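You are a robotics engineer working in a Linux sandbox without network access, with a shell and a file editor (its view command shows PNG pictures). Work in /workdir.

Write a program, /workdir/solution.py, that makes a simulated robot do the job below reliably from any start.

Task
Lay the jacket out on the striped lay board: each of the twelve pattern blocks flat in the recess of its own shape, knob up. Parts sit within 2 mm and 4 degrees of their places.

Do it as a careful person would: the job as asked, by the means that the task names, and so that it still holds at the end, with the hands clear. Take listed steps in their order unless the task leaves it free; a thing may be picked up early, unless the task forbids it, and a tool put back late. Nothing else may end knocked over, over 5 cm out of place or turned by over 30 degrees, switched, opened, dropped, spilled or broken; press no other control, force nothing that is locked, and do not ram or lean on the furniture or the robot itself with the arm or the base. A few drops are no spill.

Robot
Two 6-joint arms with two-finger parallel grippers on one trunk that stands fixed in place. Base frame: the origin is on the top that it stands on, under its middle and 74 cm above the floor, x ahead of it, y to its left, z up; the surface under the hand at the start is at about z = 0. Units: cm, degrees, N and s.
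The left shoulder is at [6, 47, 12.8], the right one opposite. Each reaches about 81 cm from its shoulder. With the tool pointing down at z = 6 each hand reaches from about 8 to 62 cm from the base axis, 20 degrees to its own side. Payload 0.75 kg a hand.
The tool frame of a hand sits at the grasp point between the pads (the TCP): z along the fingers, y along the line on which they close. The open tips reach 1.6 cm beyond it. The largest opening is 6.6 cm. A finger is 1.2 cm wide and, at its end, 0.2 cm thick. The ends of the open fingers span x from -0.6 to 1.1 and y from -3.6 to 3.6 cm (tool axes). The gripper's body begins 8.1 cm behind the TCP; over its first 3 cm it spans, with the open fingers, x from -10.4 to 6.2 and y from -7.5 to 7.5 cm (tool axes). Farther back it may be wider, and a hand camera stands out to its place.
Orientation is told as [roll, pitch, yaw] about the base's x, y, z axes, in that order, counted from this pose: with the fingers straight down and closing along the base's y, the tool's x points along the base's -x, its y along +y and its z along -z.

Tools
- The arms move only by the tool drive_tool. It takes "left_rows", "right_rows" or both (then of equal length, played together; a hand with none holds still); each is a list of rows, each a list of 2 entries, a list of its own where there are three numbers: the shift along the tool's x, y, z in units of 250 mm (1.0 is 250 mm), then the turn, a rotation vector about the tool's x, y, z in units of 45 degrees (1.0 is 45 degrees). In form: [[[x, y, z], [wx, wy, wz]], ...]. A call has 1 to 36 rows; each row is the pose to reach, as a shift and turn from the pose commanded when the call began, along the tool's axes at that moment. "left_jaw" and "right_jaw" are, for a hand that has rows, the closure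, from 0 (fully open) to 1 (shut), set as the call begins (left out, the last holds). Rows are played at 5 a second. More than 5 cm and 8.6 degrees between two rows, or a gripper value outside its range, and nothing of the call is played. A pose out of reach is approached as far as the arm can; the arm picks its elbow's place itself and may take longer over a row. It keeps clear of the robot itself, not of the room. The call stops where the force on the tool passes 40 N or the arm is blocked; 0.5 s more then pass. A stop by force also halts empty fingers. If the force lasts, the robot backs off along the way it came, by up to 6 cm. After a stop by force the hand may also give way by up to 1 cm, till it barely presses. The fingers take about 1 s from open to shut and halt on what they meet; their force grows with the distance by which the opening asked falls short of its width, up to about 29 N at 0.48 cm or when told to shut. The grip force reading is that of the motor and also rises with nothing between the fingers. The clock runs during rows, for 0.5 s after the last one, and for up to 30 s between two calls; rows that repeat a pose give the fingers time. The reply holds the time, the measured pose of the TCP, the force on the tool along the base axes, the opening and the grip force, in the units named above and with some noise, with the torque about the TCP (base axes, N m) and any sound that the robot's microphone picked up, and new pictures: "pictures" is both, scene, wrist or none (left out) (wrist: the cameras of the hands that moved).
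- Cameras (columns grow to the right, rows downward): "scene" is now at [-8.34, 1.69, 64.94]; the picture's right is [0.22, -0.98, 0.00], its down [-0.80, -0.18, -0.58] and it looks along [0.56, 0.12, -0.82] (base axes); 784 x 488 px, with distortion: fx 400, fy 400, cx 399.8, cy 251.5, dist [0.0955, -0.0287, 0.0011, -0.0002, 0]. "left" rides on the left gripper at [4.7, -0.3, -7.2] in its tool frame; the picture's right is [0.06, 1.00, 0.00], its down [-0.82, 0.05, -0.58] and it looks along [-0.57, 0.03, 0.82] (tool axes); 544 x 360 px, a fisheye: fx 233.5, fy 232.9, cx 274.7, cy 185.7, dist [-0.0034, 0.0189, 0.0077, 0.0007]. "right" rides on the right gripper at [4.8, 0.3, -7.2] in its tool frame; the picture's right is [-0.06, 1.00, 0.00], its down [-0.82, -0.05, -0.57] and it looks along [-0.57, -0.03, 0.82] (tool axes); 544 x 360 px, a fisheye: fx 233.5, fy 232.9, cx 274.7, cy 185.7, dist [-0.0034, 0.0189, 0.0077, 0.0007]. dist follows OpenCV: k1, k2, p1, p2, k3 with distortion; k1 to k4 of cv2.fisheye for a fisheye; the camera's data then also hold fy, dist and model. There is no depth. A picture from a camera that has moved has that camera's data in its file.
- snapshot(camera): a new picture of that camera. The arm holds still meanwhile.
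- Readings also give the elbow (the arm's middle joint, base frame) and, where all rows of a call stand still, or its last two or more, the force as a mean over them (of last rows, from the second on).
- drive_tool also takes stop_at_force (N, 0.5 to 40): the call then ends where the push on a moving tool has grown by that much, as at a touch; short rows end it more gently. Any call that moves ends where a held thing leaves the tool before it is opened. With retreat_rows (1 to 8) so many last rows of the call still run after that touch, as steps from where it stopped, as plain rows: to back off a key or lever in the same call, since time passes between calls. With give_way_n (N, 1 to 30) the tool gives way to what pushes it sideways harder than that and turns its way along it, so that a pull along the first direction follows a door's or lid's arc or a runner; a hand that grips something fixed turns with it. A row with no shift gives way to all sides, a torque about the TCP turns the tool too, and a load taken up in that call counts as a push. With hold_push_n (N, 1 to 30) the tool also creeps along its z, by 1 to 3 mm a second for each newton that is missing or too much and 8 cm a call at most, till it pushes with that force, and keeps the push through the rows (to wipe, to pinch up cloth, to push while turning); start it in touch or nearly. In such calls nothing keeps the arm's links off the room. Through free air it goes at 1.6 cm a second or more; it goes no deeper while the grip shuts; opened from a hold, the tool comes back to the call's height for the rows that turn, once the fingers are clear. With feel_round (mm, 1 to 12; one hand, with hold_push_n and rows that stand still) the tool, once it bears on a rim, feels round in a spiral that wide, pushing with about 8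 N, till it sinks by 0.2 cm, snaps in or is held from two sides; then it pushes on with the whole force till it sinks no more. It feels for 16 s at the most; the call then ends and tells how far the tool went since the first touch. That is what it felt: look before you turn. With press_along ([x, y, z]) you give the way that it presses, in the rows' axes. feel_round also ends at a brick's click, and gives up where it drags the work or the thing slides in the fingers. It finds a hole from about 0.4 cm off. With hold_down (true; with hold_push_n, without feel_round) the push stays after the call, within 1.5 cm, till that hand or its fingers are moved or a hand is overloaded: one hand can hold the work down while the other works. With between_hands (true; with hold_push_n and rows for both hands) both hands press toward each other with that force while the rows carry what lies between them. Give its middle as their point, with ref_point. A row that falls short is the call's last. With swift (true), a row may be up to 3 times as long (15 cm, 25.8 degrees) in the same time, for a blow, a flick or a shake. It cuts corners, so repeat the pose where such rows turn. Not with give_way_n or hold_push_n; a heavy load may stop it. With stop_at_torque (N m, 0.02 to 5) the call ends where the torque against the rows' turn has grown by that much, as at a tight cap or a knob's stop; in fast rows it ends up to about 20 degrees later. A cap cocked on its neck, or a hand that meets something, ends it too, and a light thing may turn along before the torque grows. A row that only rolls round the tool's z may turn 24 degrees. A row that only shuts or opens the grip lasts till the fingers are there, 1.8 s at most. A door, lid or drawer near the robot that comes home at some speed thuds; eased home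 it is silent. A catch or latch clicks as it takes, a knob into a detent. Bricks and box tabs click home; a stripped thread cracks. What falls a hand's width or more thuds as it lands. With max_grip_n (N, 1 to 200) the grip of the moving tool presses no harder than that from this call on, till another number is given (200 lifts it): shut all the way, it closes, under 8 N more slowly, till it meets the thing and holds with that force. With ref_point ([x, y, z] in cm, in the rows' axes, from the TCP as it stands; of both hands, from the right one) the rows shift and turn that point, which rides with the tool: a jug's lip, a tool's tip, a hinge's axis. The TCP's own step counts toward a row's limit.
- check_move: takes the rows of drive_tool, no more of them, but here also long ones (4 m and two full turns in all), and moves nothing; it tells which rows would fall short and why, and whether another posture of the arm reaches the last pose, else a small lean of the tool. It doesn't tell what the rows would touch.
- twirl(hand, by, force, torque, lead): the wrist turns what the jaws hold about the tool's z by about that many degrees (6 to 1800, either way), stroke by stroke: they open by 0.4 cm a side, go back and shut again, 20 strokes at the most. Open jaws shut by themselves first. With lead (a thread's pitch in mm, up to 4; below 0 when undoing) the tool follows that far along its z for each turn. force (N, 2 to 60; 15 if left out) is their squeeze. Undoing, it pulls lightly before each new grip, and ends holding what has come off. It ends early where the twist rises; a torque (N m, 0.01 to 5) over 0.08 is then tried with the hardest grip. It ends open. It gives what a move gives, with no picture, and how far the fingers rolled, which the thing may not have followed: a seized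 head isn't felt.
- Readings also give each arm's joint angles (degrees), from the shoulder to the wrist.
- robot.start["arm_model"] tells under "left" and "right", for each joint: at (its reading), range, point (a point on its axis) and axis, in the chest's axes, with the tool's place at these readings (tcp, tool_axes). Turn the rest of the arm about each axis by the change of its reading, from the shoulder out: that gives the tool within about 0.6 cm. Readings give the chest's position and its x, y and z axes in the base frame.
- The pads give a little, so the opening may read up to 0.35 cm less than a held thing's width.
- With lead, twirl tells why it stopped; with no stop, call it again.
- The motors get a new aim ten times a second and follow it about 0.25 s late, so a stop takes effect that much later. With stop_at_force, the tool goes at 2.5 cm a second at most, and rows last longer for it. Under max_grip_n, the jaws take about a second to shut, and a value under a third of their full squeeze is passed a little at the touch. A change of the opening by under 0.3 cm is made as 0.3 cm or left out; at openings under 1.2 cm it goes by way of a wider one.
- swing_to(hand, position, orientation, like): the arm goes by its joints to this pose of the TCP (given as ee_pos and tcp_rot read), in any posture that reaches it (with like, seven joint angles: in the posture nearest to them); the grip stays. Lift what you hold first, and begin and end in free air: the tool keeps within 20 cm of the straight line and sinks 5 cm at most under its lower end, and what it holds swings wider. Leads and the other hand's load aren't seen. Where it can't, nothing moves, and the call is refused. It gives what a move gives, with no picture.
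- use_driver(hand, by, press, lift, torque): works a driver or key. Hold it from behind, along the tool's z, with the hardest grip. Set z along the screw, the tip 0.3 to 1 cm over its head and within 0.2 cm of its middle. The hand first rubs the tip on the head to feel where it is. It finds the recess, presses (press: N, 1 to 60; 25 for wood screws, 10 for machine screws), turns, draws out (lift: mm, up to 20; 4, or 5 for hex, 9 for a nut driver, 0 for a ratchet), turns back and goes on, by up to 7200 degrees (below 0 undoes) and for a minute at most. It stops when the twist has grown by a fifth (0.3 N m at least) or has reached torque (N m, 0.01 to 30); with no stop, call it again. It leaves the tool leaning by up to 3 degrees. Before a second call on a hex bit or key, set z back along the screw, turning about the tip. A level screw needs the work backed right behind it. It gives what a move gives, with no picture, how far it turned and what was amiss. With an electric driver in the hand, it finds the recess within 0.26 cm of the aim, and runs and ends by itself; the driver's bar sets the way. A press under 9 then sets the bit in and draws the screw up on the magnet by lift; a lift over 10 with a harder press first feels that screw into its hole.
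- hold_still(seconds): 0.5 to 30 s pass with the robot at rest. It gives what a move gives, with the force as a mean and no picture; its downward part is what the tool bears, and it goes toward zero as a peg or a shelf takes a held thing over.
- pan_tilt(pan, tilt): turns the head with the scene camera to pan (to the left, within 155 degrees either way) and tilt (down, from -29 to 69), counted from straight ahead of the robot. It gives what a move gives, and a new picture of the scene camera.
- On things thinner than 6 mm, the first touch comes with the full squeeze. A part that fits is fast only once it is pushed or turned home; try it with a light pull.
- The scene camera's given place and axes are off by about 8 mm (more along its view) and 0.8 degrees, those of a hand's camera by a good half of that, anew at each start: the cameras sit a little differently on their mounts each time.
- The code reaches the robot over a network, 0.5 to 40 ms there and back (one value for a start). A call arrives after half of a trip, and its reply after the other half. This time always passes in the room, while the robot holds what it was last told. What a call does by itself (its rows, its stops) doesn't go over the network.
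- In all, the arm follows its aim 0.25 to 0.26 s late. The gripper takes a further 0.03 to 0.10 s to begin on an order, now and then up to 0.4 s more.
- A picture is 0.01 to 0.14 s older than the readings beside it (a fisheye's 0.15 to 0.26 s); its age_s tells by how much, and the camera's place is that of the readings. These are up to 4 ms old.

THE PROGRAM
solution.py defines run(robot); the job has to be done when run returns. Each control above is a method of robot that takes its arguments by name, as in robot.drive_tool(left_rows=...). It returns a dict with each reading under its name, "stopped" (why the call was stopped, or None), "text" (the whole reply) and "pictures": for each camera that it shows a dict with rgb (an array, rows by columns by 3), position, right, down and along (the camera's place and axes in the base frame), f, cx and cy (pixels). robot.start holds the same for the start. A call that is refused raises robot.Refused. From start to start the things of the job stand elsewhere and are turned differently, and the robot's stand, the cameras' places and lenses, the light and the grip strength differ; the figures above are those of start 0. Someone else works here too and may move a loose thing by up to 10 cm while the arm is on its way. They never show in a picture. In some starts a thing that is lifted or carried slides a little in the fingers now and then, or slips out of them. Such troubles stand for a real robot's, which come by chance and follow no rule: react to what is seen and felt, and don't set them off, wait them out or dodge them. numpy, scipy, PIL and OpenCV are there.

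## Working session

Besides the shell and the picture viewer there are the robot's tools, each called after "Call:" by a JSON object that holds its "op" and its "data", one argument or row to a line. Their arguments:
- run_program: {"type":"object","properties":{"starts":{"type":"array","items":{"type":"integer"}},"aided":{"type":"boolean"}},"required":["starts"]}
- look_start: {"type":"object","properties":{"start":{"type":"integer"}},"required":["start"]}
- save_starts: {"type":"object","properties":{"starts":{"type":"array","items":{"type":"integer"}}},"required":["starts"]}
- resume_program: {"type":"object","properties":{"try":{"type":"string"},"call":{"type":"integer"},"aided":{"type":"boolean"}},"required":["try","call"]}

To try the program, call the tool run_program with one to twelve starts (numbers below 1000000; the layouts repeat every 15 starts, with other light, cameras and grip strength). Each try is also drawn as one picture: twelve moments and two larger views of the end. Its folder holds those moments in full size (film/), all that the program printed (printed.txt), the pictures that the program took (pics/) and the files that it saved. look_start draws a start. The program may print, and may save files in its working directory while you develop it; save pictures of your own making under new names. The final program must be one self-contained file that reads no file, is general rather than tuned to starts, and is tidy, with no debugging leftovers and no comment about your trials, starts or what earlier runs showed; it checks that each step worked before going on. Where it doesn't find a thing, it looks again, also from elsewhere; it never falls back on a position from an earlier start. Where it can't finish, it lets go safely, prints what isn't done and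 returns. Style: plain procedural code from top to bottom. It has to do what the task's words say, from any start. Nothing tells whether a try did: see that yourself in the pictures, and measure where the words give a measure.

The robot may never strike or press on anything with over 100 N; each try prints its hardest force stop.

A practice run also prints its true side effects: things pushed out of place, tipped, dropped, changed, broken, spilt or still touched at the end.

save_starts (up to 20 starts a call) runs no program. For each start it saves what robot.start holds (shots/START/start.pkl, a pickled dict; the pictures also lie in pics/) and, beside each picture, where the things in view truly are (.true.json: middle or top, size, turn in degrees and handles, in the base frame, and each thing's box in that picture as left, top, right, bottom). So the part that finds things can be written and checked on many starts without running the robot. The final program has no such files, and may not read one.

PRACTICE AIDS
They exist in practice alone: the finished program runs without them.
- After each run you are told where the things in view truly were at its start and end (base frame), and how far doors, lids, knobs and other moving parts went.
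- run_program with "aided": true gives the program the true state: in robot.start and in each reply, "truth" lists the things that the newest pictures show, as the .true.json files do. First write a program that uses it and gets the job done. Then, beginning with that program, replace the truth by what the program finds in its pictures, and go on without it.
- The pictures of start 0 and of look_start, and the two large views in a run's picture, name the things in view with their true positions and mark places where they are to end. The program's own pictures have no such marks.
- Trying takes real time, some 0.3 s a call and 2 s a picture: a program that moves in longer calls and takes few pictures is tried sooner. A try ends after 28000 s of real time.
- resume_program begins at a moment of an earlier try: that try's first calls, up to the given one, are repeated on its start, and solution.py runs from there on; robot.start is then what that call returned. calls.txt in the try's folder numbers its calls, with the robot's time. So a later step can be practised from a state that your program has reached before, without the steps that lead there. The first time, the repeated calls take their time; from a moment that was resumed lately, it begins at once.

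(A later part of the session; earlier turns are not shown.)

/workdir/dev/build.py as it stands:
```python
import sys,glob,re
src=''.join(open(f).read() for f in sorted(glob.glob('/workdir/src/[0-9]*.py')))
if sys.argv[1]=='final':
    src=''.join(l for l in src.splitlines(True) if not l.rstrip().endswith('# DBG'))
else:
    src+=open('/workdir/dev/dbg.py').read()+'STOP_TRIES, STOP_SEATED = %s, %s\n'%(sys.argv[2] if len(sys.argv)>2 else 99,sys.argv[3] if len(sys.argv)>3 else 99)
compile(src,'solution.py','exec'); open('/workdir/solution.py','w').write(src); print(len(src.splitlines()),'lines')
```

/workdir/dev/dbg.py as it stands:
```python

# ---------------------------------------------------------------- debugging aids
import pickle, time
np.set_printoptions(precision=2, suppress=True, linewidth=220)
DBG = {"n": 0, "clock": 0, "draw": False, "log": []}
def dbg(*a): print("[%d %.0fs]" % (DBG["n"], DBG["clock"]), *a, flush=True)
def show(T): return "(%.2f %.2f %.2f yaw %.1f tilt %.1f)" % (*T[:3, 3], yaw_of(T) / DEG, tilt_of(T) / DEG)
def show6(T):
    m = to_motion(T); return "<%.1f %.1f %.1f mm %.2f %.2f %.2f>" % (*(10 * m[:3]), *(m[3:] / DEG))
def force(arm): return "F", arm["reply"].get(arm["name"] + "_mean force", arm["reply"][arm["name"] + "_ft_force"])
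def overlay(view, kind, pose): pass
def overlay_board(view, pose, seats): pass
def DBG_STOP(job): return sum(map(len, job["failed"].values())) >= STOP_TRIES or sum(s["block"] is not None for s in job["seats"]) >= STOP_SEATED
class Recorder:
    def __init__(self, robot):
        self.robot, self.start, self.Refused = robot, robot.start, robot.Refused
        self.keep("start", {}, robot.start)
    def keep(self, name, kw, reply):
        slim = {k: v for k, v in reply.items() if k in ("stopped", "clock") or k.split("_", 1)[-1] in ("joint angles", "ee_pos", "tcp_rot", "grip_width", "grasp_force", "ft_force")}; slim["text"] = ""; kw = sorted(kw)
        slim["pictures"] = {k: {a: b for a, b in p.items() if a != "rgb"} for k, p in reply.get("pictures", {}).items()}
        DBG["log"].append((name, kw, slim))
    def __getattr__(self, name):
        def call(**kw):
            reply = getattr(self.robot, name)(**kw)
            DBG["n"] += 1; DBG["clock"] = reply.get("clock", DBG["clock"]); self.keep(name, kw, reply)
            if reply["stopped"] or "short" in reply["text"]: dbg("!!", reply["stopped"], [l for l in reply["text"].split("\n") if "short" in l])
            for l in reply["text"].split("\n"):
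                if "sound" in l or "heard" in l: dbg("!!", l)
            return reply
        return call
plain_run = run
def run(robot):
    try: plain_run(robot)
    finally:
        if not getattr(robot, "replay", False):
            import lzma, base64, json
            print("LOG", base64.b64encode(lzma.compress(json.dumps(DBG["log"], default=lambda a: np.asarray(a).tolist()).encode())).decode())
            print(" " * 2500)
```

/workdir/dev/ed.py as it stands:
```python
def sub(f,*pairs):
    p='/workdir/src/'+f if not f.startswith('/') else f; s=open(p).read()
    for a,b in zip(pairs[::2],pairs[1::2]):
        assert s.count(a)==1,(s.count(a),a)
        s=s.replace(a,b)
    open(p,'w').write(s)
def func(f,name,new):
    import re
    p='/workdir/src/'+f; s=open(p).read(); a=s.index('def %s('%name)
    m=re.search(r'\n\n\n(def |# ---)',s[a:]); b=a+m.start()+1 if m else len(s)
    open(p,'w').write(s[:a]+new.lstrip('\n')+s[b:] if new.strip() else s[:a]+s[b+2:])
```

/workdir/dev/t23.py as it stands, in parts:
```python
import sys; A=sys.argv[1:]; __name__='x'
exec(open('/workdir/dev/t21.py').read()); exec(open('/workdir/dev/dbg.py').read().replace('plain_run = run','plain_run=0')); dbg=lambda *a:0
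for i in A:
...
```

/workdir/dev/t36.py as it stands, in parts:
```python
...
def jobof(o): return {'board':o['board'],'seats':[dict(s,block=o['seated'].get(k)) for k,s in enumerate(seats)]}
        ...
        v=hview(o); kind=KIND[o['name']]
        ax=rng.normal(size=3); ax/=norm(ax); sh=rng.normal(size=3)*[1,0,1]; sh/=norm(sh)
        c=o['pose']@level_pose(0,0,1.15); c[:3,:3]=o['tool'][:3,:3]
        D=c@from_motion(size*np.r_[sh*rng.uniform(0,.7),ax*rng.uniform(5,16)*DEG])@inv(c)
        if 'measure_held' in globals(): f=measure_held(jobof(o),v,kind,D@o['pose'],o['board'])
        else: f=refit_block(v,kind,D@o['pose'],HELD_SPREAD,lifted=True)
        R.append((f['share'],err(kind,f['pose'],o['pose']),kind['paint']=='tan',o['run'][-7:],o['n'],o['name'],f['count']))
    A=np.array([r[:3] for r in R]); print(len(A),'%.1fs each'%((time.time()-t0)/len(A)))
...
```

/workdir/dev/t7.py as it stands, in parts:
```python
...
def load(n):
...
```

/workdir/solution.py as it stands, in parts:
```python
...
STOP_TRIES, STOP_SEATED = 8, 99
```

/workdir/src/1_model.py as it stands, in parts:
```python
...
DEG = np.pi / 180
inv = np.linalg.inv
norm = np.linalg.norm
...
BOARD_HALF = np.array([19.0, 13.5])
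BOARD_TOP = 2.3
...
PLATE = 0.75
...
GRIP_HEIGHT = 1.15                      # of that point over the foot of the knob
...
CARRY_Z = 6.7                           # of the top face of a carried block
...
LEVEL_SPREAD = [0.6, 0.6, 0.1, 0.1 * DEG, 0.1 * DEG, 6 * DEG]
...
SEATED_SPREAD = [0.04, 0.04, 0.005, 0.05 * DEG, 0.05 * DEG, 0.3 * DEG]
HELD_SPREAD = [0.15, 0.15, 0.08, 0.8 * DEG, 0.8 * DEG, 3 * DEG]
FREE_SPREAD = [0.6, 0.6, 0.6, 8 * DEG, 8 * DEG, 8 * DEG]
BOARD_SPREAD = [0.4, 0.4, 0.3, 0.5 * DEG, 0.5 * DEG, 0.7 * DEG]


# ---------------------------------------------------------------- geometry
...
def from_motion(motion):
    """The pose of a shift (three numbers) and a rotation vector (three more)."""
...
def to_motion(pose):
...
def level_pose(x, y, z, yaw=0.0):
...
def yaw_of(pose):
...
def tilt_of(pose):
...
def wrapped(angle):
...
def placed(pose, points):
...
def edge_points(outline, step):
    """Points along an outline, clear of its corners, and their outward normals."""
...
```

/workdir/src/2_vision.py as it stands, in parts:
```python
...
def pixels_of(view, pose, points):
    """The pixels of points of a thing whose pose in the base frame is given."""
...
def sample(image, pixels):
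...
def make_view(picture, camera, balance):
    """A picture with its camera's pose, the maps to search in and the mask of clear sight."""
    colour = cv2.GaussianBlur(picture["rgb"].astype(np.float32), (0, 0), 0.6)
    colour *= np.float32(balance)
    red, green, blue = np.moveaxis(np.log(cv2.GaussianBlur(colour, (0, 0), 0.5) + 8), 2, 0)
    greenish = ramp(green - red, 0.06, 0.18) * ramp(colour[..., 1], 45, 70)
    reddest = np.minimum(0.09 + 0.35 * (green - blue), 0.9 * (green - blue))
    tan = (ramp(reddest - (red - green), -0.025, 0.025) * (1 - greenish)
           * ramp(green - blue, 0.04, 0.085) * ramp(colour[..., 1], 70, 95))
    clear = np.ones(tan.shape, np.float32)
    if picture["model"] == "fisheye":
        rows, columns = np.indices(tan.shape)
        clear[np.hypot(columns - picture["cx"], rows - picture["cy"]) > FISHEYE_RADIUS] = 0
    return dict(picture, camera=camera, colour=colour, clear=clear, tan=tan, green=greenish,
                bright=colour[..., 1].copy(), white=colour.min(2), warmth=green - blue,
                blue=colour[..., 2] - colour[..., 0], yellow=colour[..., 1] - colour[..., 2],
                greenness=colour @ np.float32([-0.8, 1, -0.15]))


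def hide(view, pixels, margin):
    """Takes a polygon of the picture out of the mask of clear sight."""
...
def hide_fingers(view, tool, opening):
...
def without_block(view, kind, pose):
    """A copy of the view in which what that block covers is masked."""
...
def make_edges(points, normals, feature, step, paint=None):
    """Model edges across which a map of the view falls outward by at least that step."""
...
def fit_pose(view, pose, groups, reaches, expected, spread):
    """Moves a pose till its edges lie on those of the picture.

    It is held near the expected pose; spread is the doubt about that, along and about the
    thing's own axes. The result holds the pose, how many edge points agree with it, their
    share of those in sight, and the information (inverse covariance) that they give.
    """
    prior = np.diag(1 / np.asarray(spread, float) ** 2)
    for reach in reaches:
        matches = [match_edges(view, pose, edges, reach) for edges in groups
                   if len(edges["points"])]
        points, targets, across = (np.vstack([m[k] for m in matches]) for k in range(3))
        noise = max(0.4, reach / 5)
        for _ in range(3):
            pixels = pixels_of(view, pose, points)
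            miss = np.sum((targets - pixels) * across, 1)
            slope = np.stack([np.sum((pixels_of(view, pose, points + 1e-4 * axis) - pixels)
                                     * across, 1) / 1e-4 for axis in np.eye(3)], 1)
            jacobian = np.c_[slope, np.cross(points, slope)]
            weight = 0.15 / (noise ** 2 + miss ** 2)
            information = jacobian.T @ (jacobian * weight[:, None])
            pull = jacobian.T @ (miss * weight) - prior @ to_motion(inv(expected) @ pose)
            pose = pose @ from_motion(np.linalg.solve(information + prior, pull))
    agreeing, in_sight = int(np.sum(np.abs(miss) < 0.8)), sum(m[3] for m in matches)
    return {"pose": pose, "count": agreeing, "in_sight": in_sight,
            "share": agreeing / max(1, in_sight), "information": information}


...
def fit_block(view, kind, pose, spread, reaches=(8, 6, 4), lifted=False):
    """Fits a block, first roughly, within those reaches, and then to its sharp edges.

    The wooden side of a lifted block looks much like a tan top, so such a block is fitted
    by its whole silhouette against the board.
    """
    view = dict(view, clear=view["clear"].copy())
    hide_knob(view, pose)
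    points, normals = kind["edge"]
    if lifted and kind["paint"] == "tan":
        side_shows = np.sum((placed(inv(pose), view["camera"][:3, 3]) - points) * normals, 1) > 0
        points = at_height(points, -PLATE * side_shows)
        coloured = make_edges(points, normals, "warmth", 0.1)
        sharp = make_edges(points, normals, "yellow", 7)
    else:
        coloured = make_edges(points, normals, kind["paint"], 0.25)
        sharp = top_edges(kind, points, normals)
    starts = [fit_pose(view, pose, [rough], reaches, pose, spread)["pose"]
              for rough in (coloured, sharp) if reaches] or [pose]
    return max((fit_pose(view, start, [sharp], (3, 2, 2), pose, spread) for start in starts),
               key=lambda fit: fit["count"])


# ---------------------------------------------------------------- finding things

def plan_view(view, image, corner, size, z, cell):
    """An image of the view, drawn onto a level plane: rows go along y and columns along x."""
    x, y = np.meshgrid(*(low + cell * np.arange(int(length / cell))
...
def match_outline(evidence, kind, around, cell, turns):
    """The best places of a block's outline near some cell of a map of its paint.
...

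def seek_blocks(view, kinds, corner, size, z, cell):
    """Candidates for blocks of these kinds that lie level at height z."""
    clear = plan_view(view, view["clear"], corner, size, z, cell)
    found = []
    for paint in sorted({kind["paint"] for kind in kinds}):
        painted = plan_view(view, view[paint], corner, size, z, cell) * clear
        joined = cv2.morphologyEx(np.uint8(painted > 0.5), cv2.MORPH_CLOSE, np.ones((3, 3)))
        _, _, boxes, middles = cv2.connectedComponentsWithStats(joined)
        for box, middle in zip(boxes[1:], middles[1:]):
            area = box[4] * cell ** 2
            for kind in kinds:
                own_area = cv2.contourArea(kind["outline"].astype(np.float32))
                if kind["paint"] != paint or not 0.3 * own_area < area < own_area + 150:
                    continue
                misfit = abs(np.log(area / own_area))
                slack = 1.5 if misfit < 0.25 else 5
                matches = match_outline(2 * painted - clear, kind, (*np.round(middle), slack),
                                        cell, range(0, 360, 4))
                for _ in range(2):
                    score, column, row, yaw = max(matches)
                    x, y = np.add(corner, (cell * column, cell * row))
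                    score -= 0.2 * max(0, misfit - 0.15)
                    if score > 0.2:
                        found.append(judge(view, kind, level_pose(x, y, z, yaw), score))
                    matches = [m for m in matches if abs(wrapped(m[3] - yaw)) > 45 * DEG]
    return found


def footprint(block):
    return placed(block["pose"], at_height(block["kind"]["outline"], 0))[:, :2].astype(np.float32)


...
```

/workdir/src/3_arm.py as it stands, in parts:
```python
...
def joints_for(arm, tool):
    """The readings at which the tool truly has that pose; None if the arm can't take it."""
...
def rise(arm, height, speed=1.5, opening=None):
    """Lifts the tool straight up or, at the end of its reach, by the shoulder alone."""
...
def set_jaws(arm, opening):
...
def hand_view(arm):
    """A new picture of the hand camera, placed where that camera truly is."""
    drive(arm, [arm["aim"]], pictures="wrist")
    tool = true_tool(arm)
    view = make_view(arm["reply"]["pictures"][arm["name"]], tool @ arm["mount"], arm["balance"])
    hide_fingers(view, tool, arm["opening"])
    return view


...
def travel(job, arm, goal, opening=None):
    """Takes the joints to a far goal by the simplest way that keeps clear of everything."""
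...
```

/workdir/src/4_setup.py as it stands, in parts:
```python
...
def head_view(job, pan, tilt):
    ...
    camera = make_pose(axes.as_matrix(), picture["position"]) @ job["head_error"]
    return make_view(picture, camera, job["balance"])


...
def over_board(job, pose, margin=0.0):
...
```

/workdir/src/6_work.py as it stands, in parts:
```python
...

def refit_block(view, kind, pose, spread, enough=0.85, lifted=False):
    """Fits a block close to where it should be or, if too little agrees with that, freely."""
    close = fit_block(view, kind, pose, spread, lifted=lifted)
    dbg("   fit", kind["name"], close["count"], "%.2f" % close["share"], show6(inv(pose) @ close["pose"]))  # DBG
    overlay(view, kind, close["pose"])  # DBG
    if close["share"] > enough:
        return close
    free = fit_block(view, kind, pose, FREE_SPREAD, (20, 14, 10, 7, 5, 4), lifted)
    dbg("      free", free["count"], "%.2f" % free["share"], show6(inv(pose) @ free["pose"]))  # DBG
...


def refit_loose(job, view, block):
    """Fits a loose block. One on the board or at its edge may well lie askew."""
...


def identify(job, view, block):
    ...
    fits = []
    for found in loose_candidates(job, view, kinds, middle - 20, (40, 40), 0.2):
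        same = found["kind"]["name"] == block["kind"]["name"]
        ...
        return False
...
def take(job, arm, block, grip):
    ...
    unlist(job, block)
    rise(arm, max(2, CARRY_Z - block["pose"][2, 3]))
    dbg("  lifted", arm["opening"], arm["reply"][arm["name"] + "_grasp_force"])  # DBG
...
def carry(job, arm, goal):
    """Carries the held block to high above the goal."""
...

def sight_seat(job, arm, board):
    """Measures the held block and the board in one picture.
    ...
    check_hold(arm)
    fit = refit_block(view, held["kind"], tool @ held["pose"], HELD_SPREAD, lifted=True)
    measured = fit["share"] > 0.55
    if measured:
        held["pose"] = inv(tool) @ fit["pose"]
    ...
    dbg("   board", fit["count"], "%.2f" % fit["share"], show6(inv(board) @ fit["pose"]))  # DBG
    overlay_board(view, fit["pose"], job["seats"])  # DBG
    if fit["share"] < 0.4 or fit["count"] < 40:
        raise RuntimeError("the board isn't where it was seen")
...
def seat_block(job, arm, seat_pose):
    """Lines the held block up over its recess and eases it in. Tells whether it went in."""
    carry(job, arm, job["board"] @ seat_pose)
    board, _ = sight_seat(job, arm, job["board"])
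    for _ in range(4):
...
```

```bash
cd /workdir && python3 - <<'E'
exec(open('dev/ed.py').read())
sub('2_vision.py','''warmth=green - blue,
                blue=colour[..., 2] - colour[..., 0], yellow=colour[..., 1] - colour[..., 2],''','''warmth=red - blue,
                blue=colour[..., 2] - colour[..., 0], ruddy=colour[..., 0] - colour[..., 2],''',
'''        coloured = make_edges(points, normals, "warmth", 0.1)
        sharp = make_edges(points, normals, "yellow", 7)''','''        coloured = make_edges(points, normals, "warmth", 0.13)
        sharp = make_edges(points, normals, "ruddy", 9)''',
'''    It is held near the expected pose; spread is the doubt about that, along and about the
    thing's own axes. The result holds the pose, how many edge points agree with it, their
    share of those in sight, and the information (inverse covariance) that they give.
    """
    prior = np.diag(1 / np.asarray(spread, float) ** 2)''','''    It is held near the expected pose. Spread is the doubt about that: along and about the
    thing's own axes, or a matrix with a motion in each column. The result holds the pose, how
    many edge points agree with it, their share of those in sight, and the information
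    (inverse covariance) that they give.
    """
    spread = np.diag(spread) if np.ndim(spread) == 1 else spread
    prior = inv(spread @ spread.T)''')
sub('/workdir/dev/t36.py',"""        ax=rng.normal(size=3); ax/=norm(ax); sh=rng.normal(size=3)*[1,0,1]; sh/=norm(sh)
        c=o['pose']@level_pose(0,0,1.15); c[:3,:3]=o['tool'][:3,:3]""","""        ax=rng.normal(size=3)*[0,1,1]; ax/=norm(ax); sh=rng.normal(size=3)*[.5,0,1]; sh/=norm(sh)
        y=(inv(o['pose'])@o['tool'])[:3,1]; c=o['pose']@level_pose(0,0,1.15,np.arctan2(-y[0],y[1]))""",
"f=measure_held(jobof(o),v,kind,D@o['pose'],o['board'])","f=measure_held(jobof(o),v,o['board'],o['tool'],{'kind':kind,'pose':inv(o['tool'])@D@o['pose']})")
E
python3 dev/t36.py 0 1 & python3 dev/t36.py 1 1; wait
python3 - <<'E'
exec(open('/workdir/dev/ed.py').read())
sub('6_work.py','''def sight_seat(job, arm, board):''','''def against_board(job, view, board):
    """A copy of the view in which only what lies before the board or a green block is clear."""
    inside = np.zeros_like(view["clear"])
    rim = edge_points(BOARD_HALF * [(-1, -1), (1, -1), (1, 1), (-1, 1)], 1)[0]
    cv2.fillPoly(inside, [np.round(pixels_of(view, board, rim)).astype(np.int32)], 1)
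    view = dict(view, clear=view["clear"] * inside)
    for seat in job["seats"]:
        if seat["block"] is not None and seat["kind"]["paint"] == "tan":
            hide(view, pixels_of(view, board @ seat["block"], seat["kind"]["edge"][0][::3]), 0)
    return view


def measure_held(job, view, board, tool, held):
    """Fits the held block. Between the pads its knob can only slide, tip over and spin."""
    kind, pose = held["kind"], tool @ held["pose"]
    if kind["paint"] == "tan":
        view = against_board(job, view, board)
    closing = held["pose"][1, :3]
    pads = level_pose(0, 0, GRIP_HEIGHT, np.arctan2(-closing[0], closing[1]))
    motions = np.array([to_motion(pads @ from_motion(1e-4 * unit) @ inv(pads)) / 1e-4
                        for unit in np.eye(6)]).T
    close = fit_block(view, kind, pose, motions * HELD_SPREAD, lifted=True)
    dbg("   fit", kind["name"], close["count"], "%.2f" % close["share"], show6(inv(pose) @ close["pose"]))  # DBG
    if close["share"] > 0.92:
        return close
    starts = [pose @ pads @ from_motion(np.array([0, 0, 0, 0, tip, spin]) * DEG) @ inv(pads)
              for tip in (0, -11, 11, -22, 22) for spin in (0, -10, 10)]
    free = max((fit_block(view, kind, start, motions * SLIPPED_SPREAD, (20, 14, 10, 7, 5, 4), True)
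                for start in starts), key=lambda fit: fit["share"] * np.sqrt(fit["count"]))
    dbg("      free", free["count"], "%.2f" % free["share"], show6(inv(pose) @ free["pose"]))  # DBG
    return free if free["share"] > close["share"] + 0.07 else close


def sight_seat(job, arm, board):''')
sub('1_model.py','''HELD_SPREAD = [0.15, 0.15, 0.08, 0.8 * DEG, 0.8 * DEG, 3 * DEG]
''','''HELD_SPREAD = [0.15, 0.08, 0.1, 0.6 * DEG, 1 * DEG, 3 * DEG]
SLIPPED_SPREAD = [0.4, 0.08, 0.6, 0.8 * DEG, 8 * DEG, 8 * DEG]
''')
E
python3 dev/t36.py 0 1 & python3 dev/t36.py 1 1; wait
```

```text
308 0.0s each
tan right 200 share pct [0.5  0.61 0.75 0.98] err med/90 [0.02 0.04] | wrong 0 
green right 108 share pct [0.89 0.9  0.93 0.99] err med/90 [0.   0.01] | wrong 0 
308 0.1s each
tan right 158 share pct [0.62 0.71 0.79 0.96] err med/90 [0.1  0.24] | wrong 42 1.00/0.4 1.00/0.4 1.00/0.3 1.00/0.3 0.98/0.5 0.98/0.5 0.97/0.4 0.96/0.3 0.95/0.5 0.93/0.3 0.93/0.5 0.93/0.4 0.88/0.6 0.86/0.4
green right 100 share pct [0.87 0.88 0.9  0.99] err med/90 [0.03 0.13] | wrong 8 1.00/0.3 0.99/0.6 0.97/0.4 0.91/0.5 0.88/0.5 0.86/0.3 0.85/0.3 0.60/1.7
308 0.1s each
tan right 200 share pct [0.72 0.89 0.94 0.99] err med/90 [0.02 0.04] | wrong 0 
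green right 108 share pct [0.89 0.9  0.93 0.99] err med/90 [0.   0.01] | wrong 0 
308 0.3s each
tan right 177 share pct [0.77 0.89 0.94 1.  ] err med/90 [0.09 0.2 ] | wrong 23 1.00/0.6 1.00/0.5 1.00/0.4 1.00/0.4 1.00/0.4 1.00/0.3 1.00/0.3 1.00/0.3 0.99/0.4 0.99/0.6 0.99/0.4 0.98/0.7 0.98/0.3 0.98/0.4
green right 102 share pct [0.89 0.9  0.93 0.99] err med/90 [0.04 0.14] | wrong 6 1.00/0.4 1.00/0.4 1.00/0.3 1.00/0.3 0.99/0.4 0.98/0.6
```

```bash
cd /workdir && sed -i "s/o\['name'\],f\['count'\]))/o['name'],f['count'],to_motion(inv(o['pose'])@f['pose'])*[10,10,10,57,57,57],to_motion(inv(o['pose'])@D@o['pose'])*[10,10,10,57,57,57]))/" dev/t36.py && python3 dev/t36.py 1 1 >/dev/null; python3 -c "
import pickle,numpy as np
np.set_printoptions(precision=1,suppress=True)
for r in sorted(pickle.load(open('/tmp/R.pkl','rb')),key=lambda r:-r[1])[:30]: print('%.2f %.2f'%r[:2],*r[3:])"
```

```text
0.98 0.75 _start6 212 tan backpart 125 [ 0.1  2.4 -2.9 -0.2 -2.  -1.8] [-0.9  6.  -1.7 12.8  2.1 -5.3]
1.00 0.62 _start4 173 tan belt 70 [ 0.1 -0.6 -1.7  1.3 -6.   2.1] [ -1.6  -1.5   2.3   1.5  -1.7 -12. ]
0.98 0.58 start14 274 green undersleeve 93 [-0.1 -1.   1.5 -3.6 -2.9 -1.7] [ 0.6 -0.8  1.  -3.7 -3.1 -8.8]
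0.99 0.58 start10 89 tan backpart 93 [-0.4 -0.4 -0.9 10.8  0.6 -0.2] [-0.1  2.2 -0.2 11.4  0.   3.6]
1.00 0.48 start12 113 tan undersleeve 105 [ 0.5  0.4 -0.9 -1.7  3.4  1.6] [  0.4   0.7   5.4  -1.9   1.1 -10.2]
0.98 0.48 start12 139 tan pocket 50 [ -0.1   0.8   0.2 -11.6  -3.5   0.3] [  0.7  -2.2   0.9 -11.9  -4.4  -6.3]
0.93 0.46 _start7 83 tan pocket 42 [ 0.  -0.4 -1.  10.4 -1.1  0.2] [ 0.5  4.3 -0.6 10.9 -1.2 -0.2]
0.99 0.40 start10 183 tan forepart 94 [-0.2 -0.3 -1.3  3.  -1.2  0.3] [ -0.1  -0.8   4.3   0.3  -0.1 -13.8]
1.00 0.40 _start5 280 tan belt 73 [-1.  -0.1 -0.7  5.5 -3.8 -1.7] [  0.5   0.5  -1.8   6.   -3.5 -13.8]
0.99 0.39 start10 228 green undersleeve 78 [  0.3  -0.3   1.3 -10.1   1.2  -0.4] [ -0.2  -1.8   1.1 -10.4   1.3   0.1]
1.00 0.38 start10 280 green forepart 114 [ 0.   0.9 -2.1  2.8  0.1 -0.1] [-3.1  2.   3.6  6.8 11.7 -7.8]
0.88 0.37 start10 201 tan forepart 127 [ 0.5  0.4  0.9 -3.4  1.  -0.2] [ 0.4  2.2  3.4 11.2 -2.   0.5]
0.99 0.37 _start8 291 tan belt 66 [ 0.1  0.9  1.1  2.9 -2.5  2. ] [ 0.3  0.3  4.6  3.2 -2.7 -7.4]
1.00 0.37 _start6 236 tan pocket 45 [ 1.4 -1.  -2.7 -0.   1.3 -0.2] [ 1.6 -1.5 -2.8  2.1  2.5 13.9]
1.00 0.37 start10 45 tan belt 69 [-0.7 -0.5 -0.5 11.  -2.3 -0.8] [-2.2 -6.2  3.4 -8.2  3.   3.5]
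0.98 0.36 _start7 80 tan pocket 51 [ 0.   1.7  0.6 -5.8  1.9 -0.5] [ 0.4  3.2 -0.6  5.7 -0.5 -9.4]
1.00 0.36 start14 333 green sleeve 119 [-0.1  1.1 -2.   1.6 -0.9 -0.1] [ 1.4 -1.2 -6.2 -5.3 -5.7  7.4]
1.00 0.35 start10 316 green backpart 128 [-0.1 -0.6 -1.6 -2.5 -0.6  0.5] [-4.4 -2.1  0.8 -5.5 12.8  7.6]
1.00 0.34 _start7 372 tan pocket 55 [-0.6 -0.2  1.5 -5.5  0.5  0.7] [-0.3 -4.7 -1.9 -9.5  0.8  4.5]
1.00 0.34 _start8 269 tan pocket 52 [-0.1  0.2 -0.6  8.1  1.  -1.1] [ -0.2   1.7  -0.8   4.1   0.7 -12.4]
0.93 0.33 _start6 346 tan belt 62 [ 0.5 -0.3 -1.1  8.6  1.2  0.6] [ 0.3 -4.1 -3.8  8.1  0.8  6.8]
0.97 0.33 _start9 218 tan undersleeve 92 [ 0.1  0.5  1.2 -0.8  1.8 -0.7] [ 1.2  1.5 -0.2  7.5 -7.   7.8]
0.98 0.32 start15 354 tan pocket 54 [-0.1 -0.6  0.8  6.1 -2.  -0.8] [  0.2  -5.2  -2.8 -13.5  -0.1   6.1]
1.00 0.32 start10 275 green forepart 114 [ 0.   0.8 -1.8  2.4  0.1 -0.1] [ -1.8   1.1   6.9   2.3   4.  -12.4]
1.00 0.32 start10 250 tan collar 50 [ 0.3 -0.   0.5 -1.5 -3.  -0.9] [-1.7  1.  -2.7  3.7  6.2 -3.9]
0.95 0.32 _start4 143 tan sleeve 79 [-0.5 -0.1 -0.7  3.9 -1.3  0.4] [ 0.3  0.8  1.1  4.8 -1.8 -3.3]
0.96 0.31 _start7 384 tan pocket 51 [-0.2 -1.3  0.   7.6 -1.5 -0.1] [ 0.1  0.5 -1.6  6.6 -0.7 -6. ]
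0.98 0.31 start10 451 tan forepart 92 [-0.1 -0.3 -1.1  2.  -0.9  0.3] [  0.1   0.8   4.6   5.5  -0.  -10.2]
0.96 0.31 start13 39 tan pocket 52 [-0.1 -1.3  0.1  8.1 -0.5 -0. ] [-0.1  0.9 -3.4 -3.8 -0.  -8.1]
0.99 0.30 start14 431 tan backpart 95 [-0.  -0.4  0.3  5.6 -0.4 -0.2] [ 0.1  2.6  0.8  6.   0.  -7.2]
```

```bash
cd /workdir && python3 - <<'E'
exec(open('/workdir/dev/ed.py').read())
sub('6_work.py','''def refit_block(view, kind, pose, spread, enough=0.85, lifted=False):''','''def refit_block(view, kind, pose, spread, enough=0.85):''',
'''close = fit_block(view, kind, pose, spread, lifted=lifted)''','''close = fit_block(view, kind, pose, spread)''',
'''FREE_SPREAD, (20, 14, 10, 7, 5, 4), lifted)''','''FREE_SPREAD, WIDE_REACHES)''',
'''    free = max((fit_block(view, kind, start, motions * SLIPPED_SPREAD, (20, 14, 10, 7, 5, 4), True)
''','''    free = max((fit_block(view, kind, start, motions * SLIPPED_SPREAD, WIDE_REACHES, lifted=True)
''',
'''seat["kind"]["edge"][0][::3]), 0)''','''seat["kind"]["edge"][0][::3]), 1)''',
'''    fit = refit_block(view, held["kind"], tool @ held["pose"], HELD_SPREAD, lifted=True)
    measured = fit["share"] > 0.55
''','''    fit = measure_held(job, view, board, tool, held)
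    measured = fit["share"] > 0.68 and fit["count"] >= 20
''','''    overlay(view, kind, close["pose"])  # DBG
''','','''    overlay_board(view, fit["pose"], job["seats"])  # DBG
''','')
sub('1_model.py','''BOARD_SPREAD = [0.4, 0.4, 0.3, 0.5 * DEG, 0.5 * DEG, 0.7 * DEG]
''','''BOARD_SPREAD = [0.4, 0.4, 0.3, 0.5 * DEG, 0.5 * DEG, 0.7 * DEG]
WIDE_REACHES = (20, 14, 10, 7, 5, 4)    # pixels, for a block that may be well off its pose
''')
E
python3 dev/t36.py 0 1; python3 -c "
import pickle,numpy as np
R=pickle.load(open('/tmp/R.pkl','rb')); print(sorted(r[6] for r in R)[:20]); print([('%.2f'%r[0],)+r[3:7] for r in sorted(R,key=lambda r:r[0])[:6]])"; python3 dev/t36.py 1.6 2
```

```text
308 0.1s each
tan right 200 share pct [0.73 0.9  0.94 0.99] err med/90 [0.02 0.04] | wrong 0 
green right 108 share pct [0.89 0.9  0.93 0.99] err med/90 [0.   0.01] | wrong 0 
[43, 43, 43, 43, 43, 43, 44, 44, 44, 44, 45, 45, 45, 46, 46, 46, 46, 47, 47, 47]
[('0.73', '_start7', 251, 'tan collar', 61), ('0.81', 'start10', 201, 'tan forepart', 121), ('0.84', 'start11', 343, 'tan collar', 75), ('0.86', 'start14', 434, 'tan backpart', 118), ('0.89', 'start11', 201, 'green backpart', 149), ('0.90', '_start9', 161, 'green forepart', 136)]
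154 0.4s each
tan right 78 share pct [0.92 0.92 0.95 1.  ] err med/90 [0.12 0.23] | wrong 22 1.00/0.6 1.00/0.5 1.00/0.5 1.00/0.4 1.00/0.4 1.00/0.4 1.00/0.4 1.00/0.3 0.99/0.3 0.99/0.4 0.98/0.5 0.98/0.4 0.98/0.3 0.98/0.7
green right 53 share pct [0.89 0.89 0.92 0.99] err med/90 [0.06 0.17] | wrong 1 1.00/0.4
```

```bash
cd /workdir && python3 - <<'E'
exec(open('/workdir/dev/ed.py').read())
func('2_vision.py','judge','''
def judge(view, kind, pose, score, askew):
    """Sharpens a candidate and ranks it, up to 1, by its colour, its edges and its dark knob."""
    pixels_per_cm = view["f"] / norm(pose[:3, 3] - view["camera"][:3, 3])
    reach = round(max(3, 0.4 * pixels_per_cm))
    fit = fit_block(view, kind, pose, LEVEL_SPREAD, (reach, max(3, reach - 3)))
    if askew and fit["share"] < 0.85:
        fit = fit_askew(view, kind, fit["pose"], (2 * reach, reach + 2, reach, 3))
    knob, top = (np.median(sample(view["bright"], pixels_of(view, fit["pose"], points)))
                 for points in ([(0, 0, 0.5), (0, 0, 0.8), (0, 0, 1.1)], 0.75 * kind["edge"][0]))
    pallor = max(0, knob / (top + 1) - 0.4)
    return {"kind": kind, "pose": fit["pose"], "rank": (score + 2 * fit["share"] - 2 * pallor) / 3}
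''')
func('2_vision.py','seek_blocks','''
def seek_blocks(view, kinds, corner, size, z, cell):
    """Candidates for blocks of these kinds, all of one paint, that lie about level at height z.

    Each is given as its score, its kind and its pose.
    """
    clear = plan_view(view, view["clear"], corner, size, z, cell)
    painted = plan_view(view, view[kinds[0]["paint"]], corner, size, z, cell) * clear
    joined = cv2.morphologyEx(np.uint8(painted > 0.5), cv2.MORPH_CLOSE, np.ones((3, 3)))
    _, labels, boxes, middles = cv2.connectedComponentsWithStats(joined)
    unseen = cv2.dilate(np.uint8(clear < 0.5), np.ones((5, 5))) > 0
    found = []
    for label in np.flatnonzero(boxes[1:, 4] * cell ** 2 > 2) + 1:
        area, cut_off = boxes[label, 4] * cell ** 2, unseen[labels == label].any()
        for kind in kinds:
            own_area = cv2.contourArea(kind["outline"].astype(np.float32))
            if not (0.12 if cut_off else 0.3) * own_area < area < own_area + 150:
                continue
            misfit = abs(np.log(area / own_area))
            slack = 1.5 if misfit < 0.25 else 5
            matches = match_outline(2 * painted - clear, kind, (*np.round(middles[label]), slack),
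                                    cell, range(0, 360, 4))
            for _ in range(2):
                score, column, row, yaw = max(matches)
                x, y = np.add(corner, (cell * column, cell * row))
                score -= (0.05 if cut_off and area < own_area else 0.2) * max(0, misfit - 0.15)
                if score > 0.2:
                    found.append((score, kind, level_pose(x, y, z, yaw)))
                matches = [m for m in matches if abs(wrapped(m[3] - yaw)) > 45 * DEG]
    return found
''')
sub('2_vision.py','''

# ---------------------------------------------------------------- finding things
''','''

def best_of(fits):
    return max(fits, key=lambda fit: fit["share"] * np.sqrt(fit["count"]))


def fit_askew(view, kind, pose, reaches):
    """Fits a block that may lean any way, from several starts."""
    starts = [pose @ from_motion(np.array([0, 0, 0, roll, pitch, 0]) * DEG)
              for roll, pitch in ((0, 0), (20, 0), (-20, 0), (0, 12), (0, -12))]
    return best_of(fit_block(view, kind, start, FREE_SPREAD, reaches) for start in starts)


# ---------------------------------------------------------------- finding things
''')
func('4_setup.py','loose_candidates','''
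def without_seated(job, view, paint):
    """A copy of the view in which the seated blocks of that paint are masked."""
    for seat in job["seats"]:
        if seat["block"] is not None and seat["kind"]["paint"] == paint:
            view = without_block(view, seat["kind"], job["board"] @ seat["block"])
    return view


def loose_candidates(job, view, kinds, corner, size, cell):
    """Blocks in the view that lie on the table or on the board, but not in a recess."""
    found = []
    for paint in sorted({kind["paint"] for kind in kinds}):
        alike = [kind for kind in kinds if kind["paint"] == paint]
        masked = without_seated(job, view, paint)
        on_table = seek_blocks(masked, alike, corner, size, PLATE, cell)
        found += [judge(masked, kind, pose, score, False) for score, kind, pose in on_table
                  if not over_board(job, pose, -1)]
        on_board = [candidate for z in (BOARD_TOP + PLATE, BOARD_TOP + PLATE + 1.3)
                    for candidate in seek_blocks(masked, alike, job["board"][:2, 3] - 30, (60, 60),
                                                 z, cell) if over_board(job, candidate[2], 1)]
        on_board.sort(key=lambda candidate: -candidate[0])
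        found += [judge(masked, kind, pose, score, True) for score, kind, pose in on_board[:12]]
    return sorted(found, key=lambda block: -block["rank"])
''')
sub('6_work.py','''    free = fit_block(view, kind, pose, FREE_SPREAD, WIDE_REACHES)''','''    free = fit_askew(view, kind, pose, WIDE_REACHES)''',
'''    free = max((fit_block(view, kind, start, motions * SLIPPED_SPREAD, WIDE_REACHES, lifted=True)
                for start in starts), key=lambda fit: fit["share"] * np.sqrt(fit["count"]))''','''    free = best_of(fit_block(view, kind, start, motions * SLIPPED_SPREAD, WIDE_REACHES, lifted=True)
                   for start in starts)''',
'''    rise(arm, max(2, CARRY_Z - block["pose"][2, 3]))''','''    rise(arm, CARRY_Z - placed(block["pose"], kind["edge"][0])[:, 2].min())''',
'''    view = dict(view, clear=view["clear"] * inside)
    for seat in job["seats"]:
        if seat["block"] is not None and seat["kind"]["paint"] == "tan":
            hide(view, pixels_of(view, board @ seat["block"], seat["kind"]["edge"][0][::3]), 1)
    return view
''','''    return without_seated(dict(job, board=board), dict(view, clear=view["clear"] * inside), "tan")
''',
'''def refit_loose(job, view, block):''','''def refit_loose(job, view, block):''')
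open('dev/dbg.py','w').write('''

# ---------------------------------------------------------------- debugging aids
np.set_printoptions(precision=2, suppress=True, linewidth=220)
DBG = {"n": 0, "clock": 0, "dropped": set(), "rng": None}
def dbg(*a): print("[%d %.0fs]" % (DBG["n"], DBG["clock"]), *a, flush=True)
def show(T): return "(%.2f %.2f %.2f yaw %.1f tilt %.1f)" % (*T[:3, 3], yaw_of(T) / DEG, tilt_of(T) / DEG)
def show6(T):
    m = to_motion(T); return "<%.1f %.1f %.1f mm %.2f %.2f %.2f>" % (*(10 * m[:3]), *(m[3:] / DEG))
def exact(T): return " ".join("%.5f" % v for v in to_motion(T))
def force(arm): return "F", arm["reply"].get(arm["name"] + "_mean force", arm["reply"][arm["name"] + "_ft_force"])
def DBG_STOP(job): return sum(map(len, job["failed"].values())) >= STOP_TRIES or sum(s["block"] is not None for s in job["seats"]) >= STOP_SEATED
def DBG_DROP(job, arm, goal):
    """Test of the recovery: lets a block fall over the board."""
    name = arm["held"]["kind"]["name"]
    if DBG["rng"] is None: DBG["rng"] = np.random.default_rng(int(abs(job["board"][0, 3]) * 1e4))
    rng = DBG["rng"]
    if not DROPS or name in DBG["dropped"] or sum(s["block"] is not None for s in job["seats"]) < 12 - DROPS: return
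    DBG["dropped"].add(name)
    for _ in range(30):
        pose = level_pose(*rng.uniform(-8, 8, 2), CARRY_Z - goal[2, 3]) @ goal @ level_pose(0, 0, 0, rng.uniform(-0.7, 0.7))
        joints = joints_for(arm, pose @ inv(arm["held"]["pose"]))
        if joints is not None and over_board(job, pose, 1): break
    travel(job, arm, joints); set_jaws(arm, 3.0); dbg("DROPPED", name, show(pose)); raise RuntimeError("test drop")
class Recorder:
    def __init__(self, robot):
        self.robot, self.start, self.Refused = robot, robot.start, robot.Refused
    def __getattr__(self, name):
        def call(**kw):
            reply = getattr(self.robot, name)(**kw)
            DBG["n"] += 1; DBG["clock"] = reply.get("clock", DBG["clock"])
            if reply["stopped"] or "short" in reply["text"]: dbg("!!", reply["stopped"], [l for l in reply["text"].split("\\n") if "short" in l])
            for l in reply["text"].split("\\n"):
                if "sound" in l or "heard" in l: dbg("!!", l)
            return reply
        return call
''')
sub('/workdir/dev/build.py',"""'STOP_TRIES, STOP_SEATED = %s, %s\\n'%(""","""'DROPS = %s\\n'%(sys.argv[4] if len(sys.argv)>4 else 0)+'STOP_TRIES, STOP_SEATED = %s, %s\\n'%(""")
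sub('6_work.py','''    carry(job, arm, job["board"] @ seat_pose)
''','''    DBG_DROP(job, arm, job["board"] @ seat_pose)  # DBG
    carry(job, arm, job["board"] @ seat_pose)
''')
sub('3_arm.py','''    hide_fingers(view, tool, arm["opening"])
''','''    hide_fingers(view, tool, arm["opening"])
    dbg("view", arm["name"], exact(view["camera"]), exact(tool), arm["opening"], "%.3f %.3f %.3f" % tuple(arm["balance"]))  # DBG
''')
sub('4_setup.py','''    return make_view(picture, camera, job["balance"])''','''    dbg("view scene", exact(camera), "%.3f %.3f %.3f" % tuple(job["balance"]))  # DBG
    return make_view(picture, camera, job["balance"])''')
sub('/workdir/dev/t23.py',".replace('plain_run = run','plain_run=0')","")
E
python3 dev/t36.py 0 1; (python3 dev/t23.py $(seq 0 2 54) > /tmp/s_new0.txt & python3 dev/t23.py $(seq 1 2 54) > /tmp/s_new1.txt; wait); paste <(cat /tmp/s_old?.txt | sort -n | cut -d' ' -f2) <(cat /tmp/s_new?.txt | sort -n | cut -c1-220) | awk '$1!=$3 || NF>4'
```

```text
308 0.1s each
tan right 200 share pct [0.71 0.89 0.94 0.99] err med/90 [0.02 0.04] | wrong 0 
green right 108 share pct [0.89 0.9  0.93 0.99] err med/90 [0.   0.01] | wrong 0 
12	1 12 9s tan pocket/green forepart r0.54 d29.7 y14
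10	4 10 8s tan pocket/tan pocket r0.73 d0.2 y82
11	10 11 9s tan pocket/tan pocket r0.59 d0.3 y161
11	19 11 7s tan pocket/tan pocket r0.68 d0.4 y84
11	20 11 9s tan pocket/tan pocket r0.55 d0.6 y76
10	21 10 6s tan pocket/tan pocket r0.70 d0.1 y90
12	24 12 10s tan pocket/tan pocket r0.52 d0.8 y91
11	27 11 11s tan collar/tan collar r0.56 d0.6 y8
11	34 11 11s tan pocket/tan pocket r0.55 d0.3 y97 tan pocket/green forepart r0.47 d30.8 y64
11	35 11 12s tan pocket/tan pocket r0.73 d0.5 y166
11	39 11 10s tan pocket/tan pocket r0.83 d0.1 y173 tan collar/tan collar r0.44 d0.4 y12
12	40 12 12s tan pocket/tan pocket r0.61 d0.6 y91
11	45 11 11s tan pocket/tan pocket r0.87 d0.6 y179
11	47 11 10s tan pocket/tan pocket r0.42 d0.3 y171
11	49 11 10s tan pocket/tan pocket r0.75 d0.3 y83
11	50 12 13s tan pocket/tan pocket r0.61 d0.1 y32 tan pocket/tan forepart r0.55 d43.6 y3 tan undersleeve/tan undersleeve r0.43 d0.6 y176
9	53 9 10s tan pocket/tan pocket r0.53 d0.2 y167
```

```bash
cd /workdir && python3 dev/build.py dev 16 99 6
```

```text
1749 lines
```

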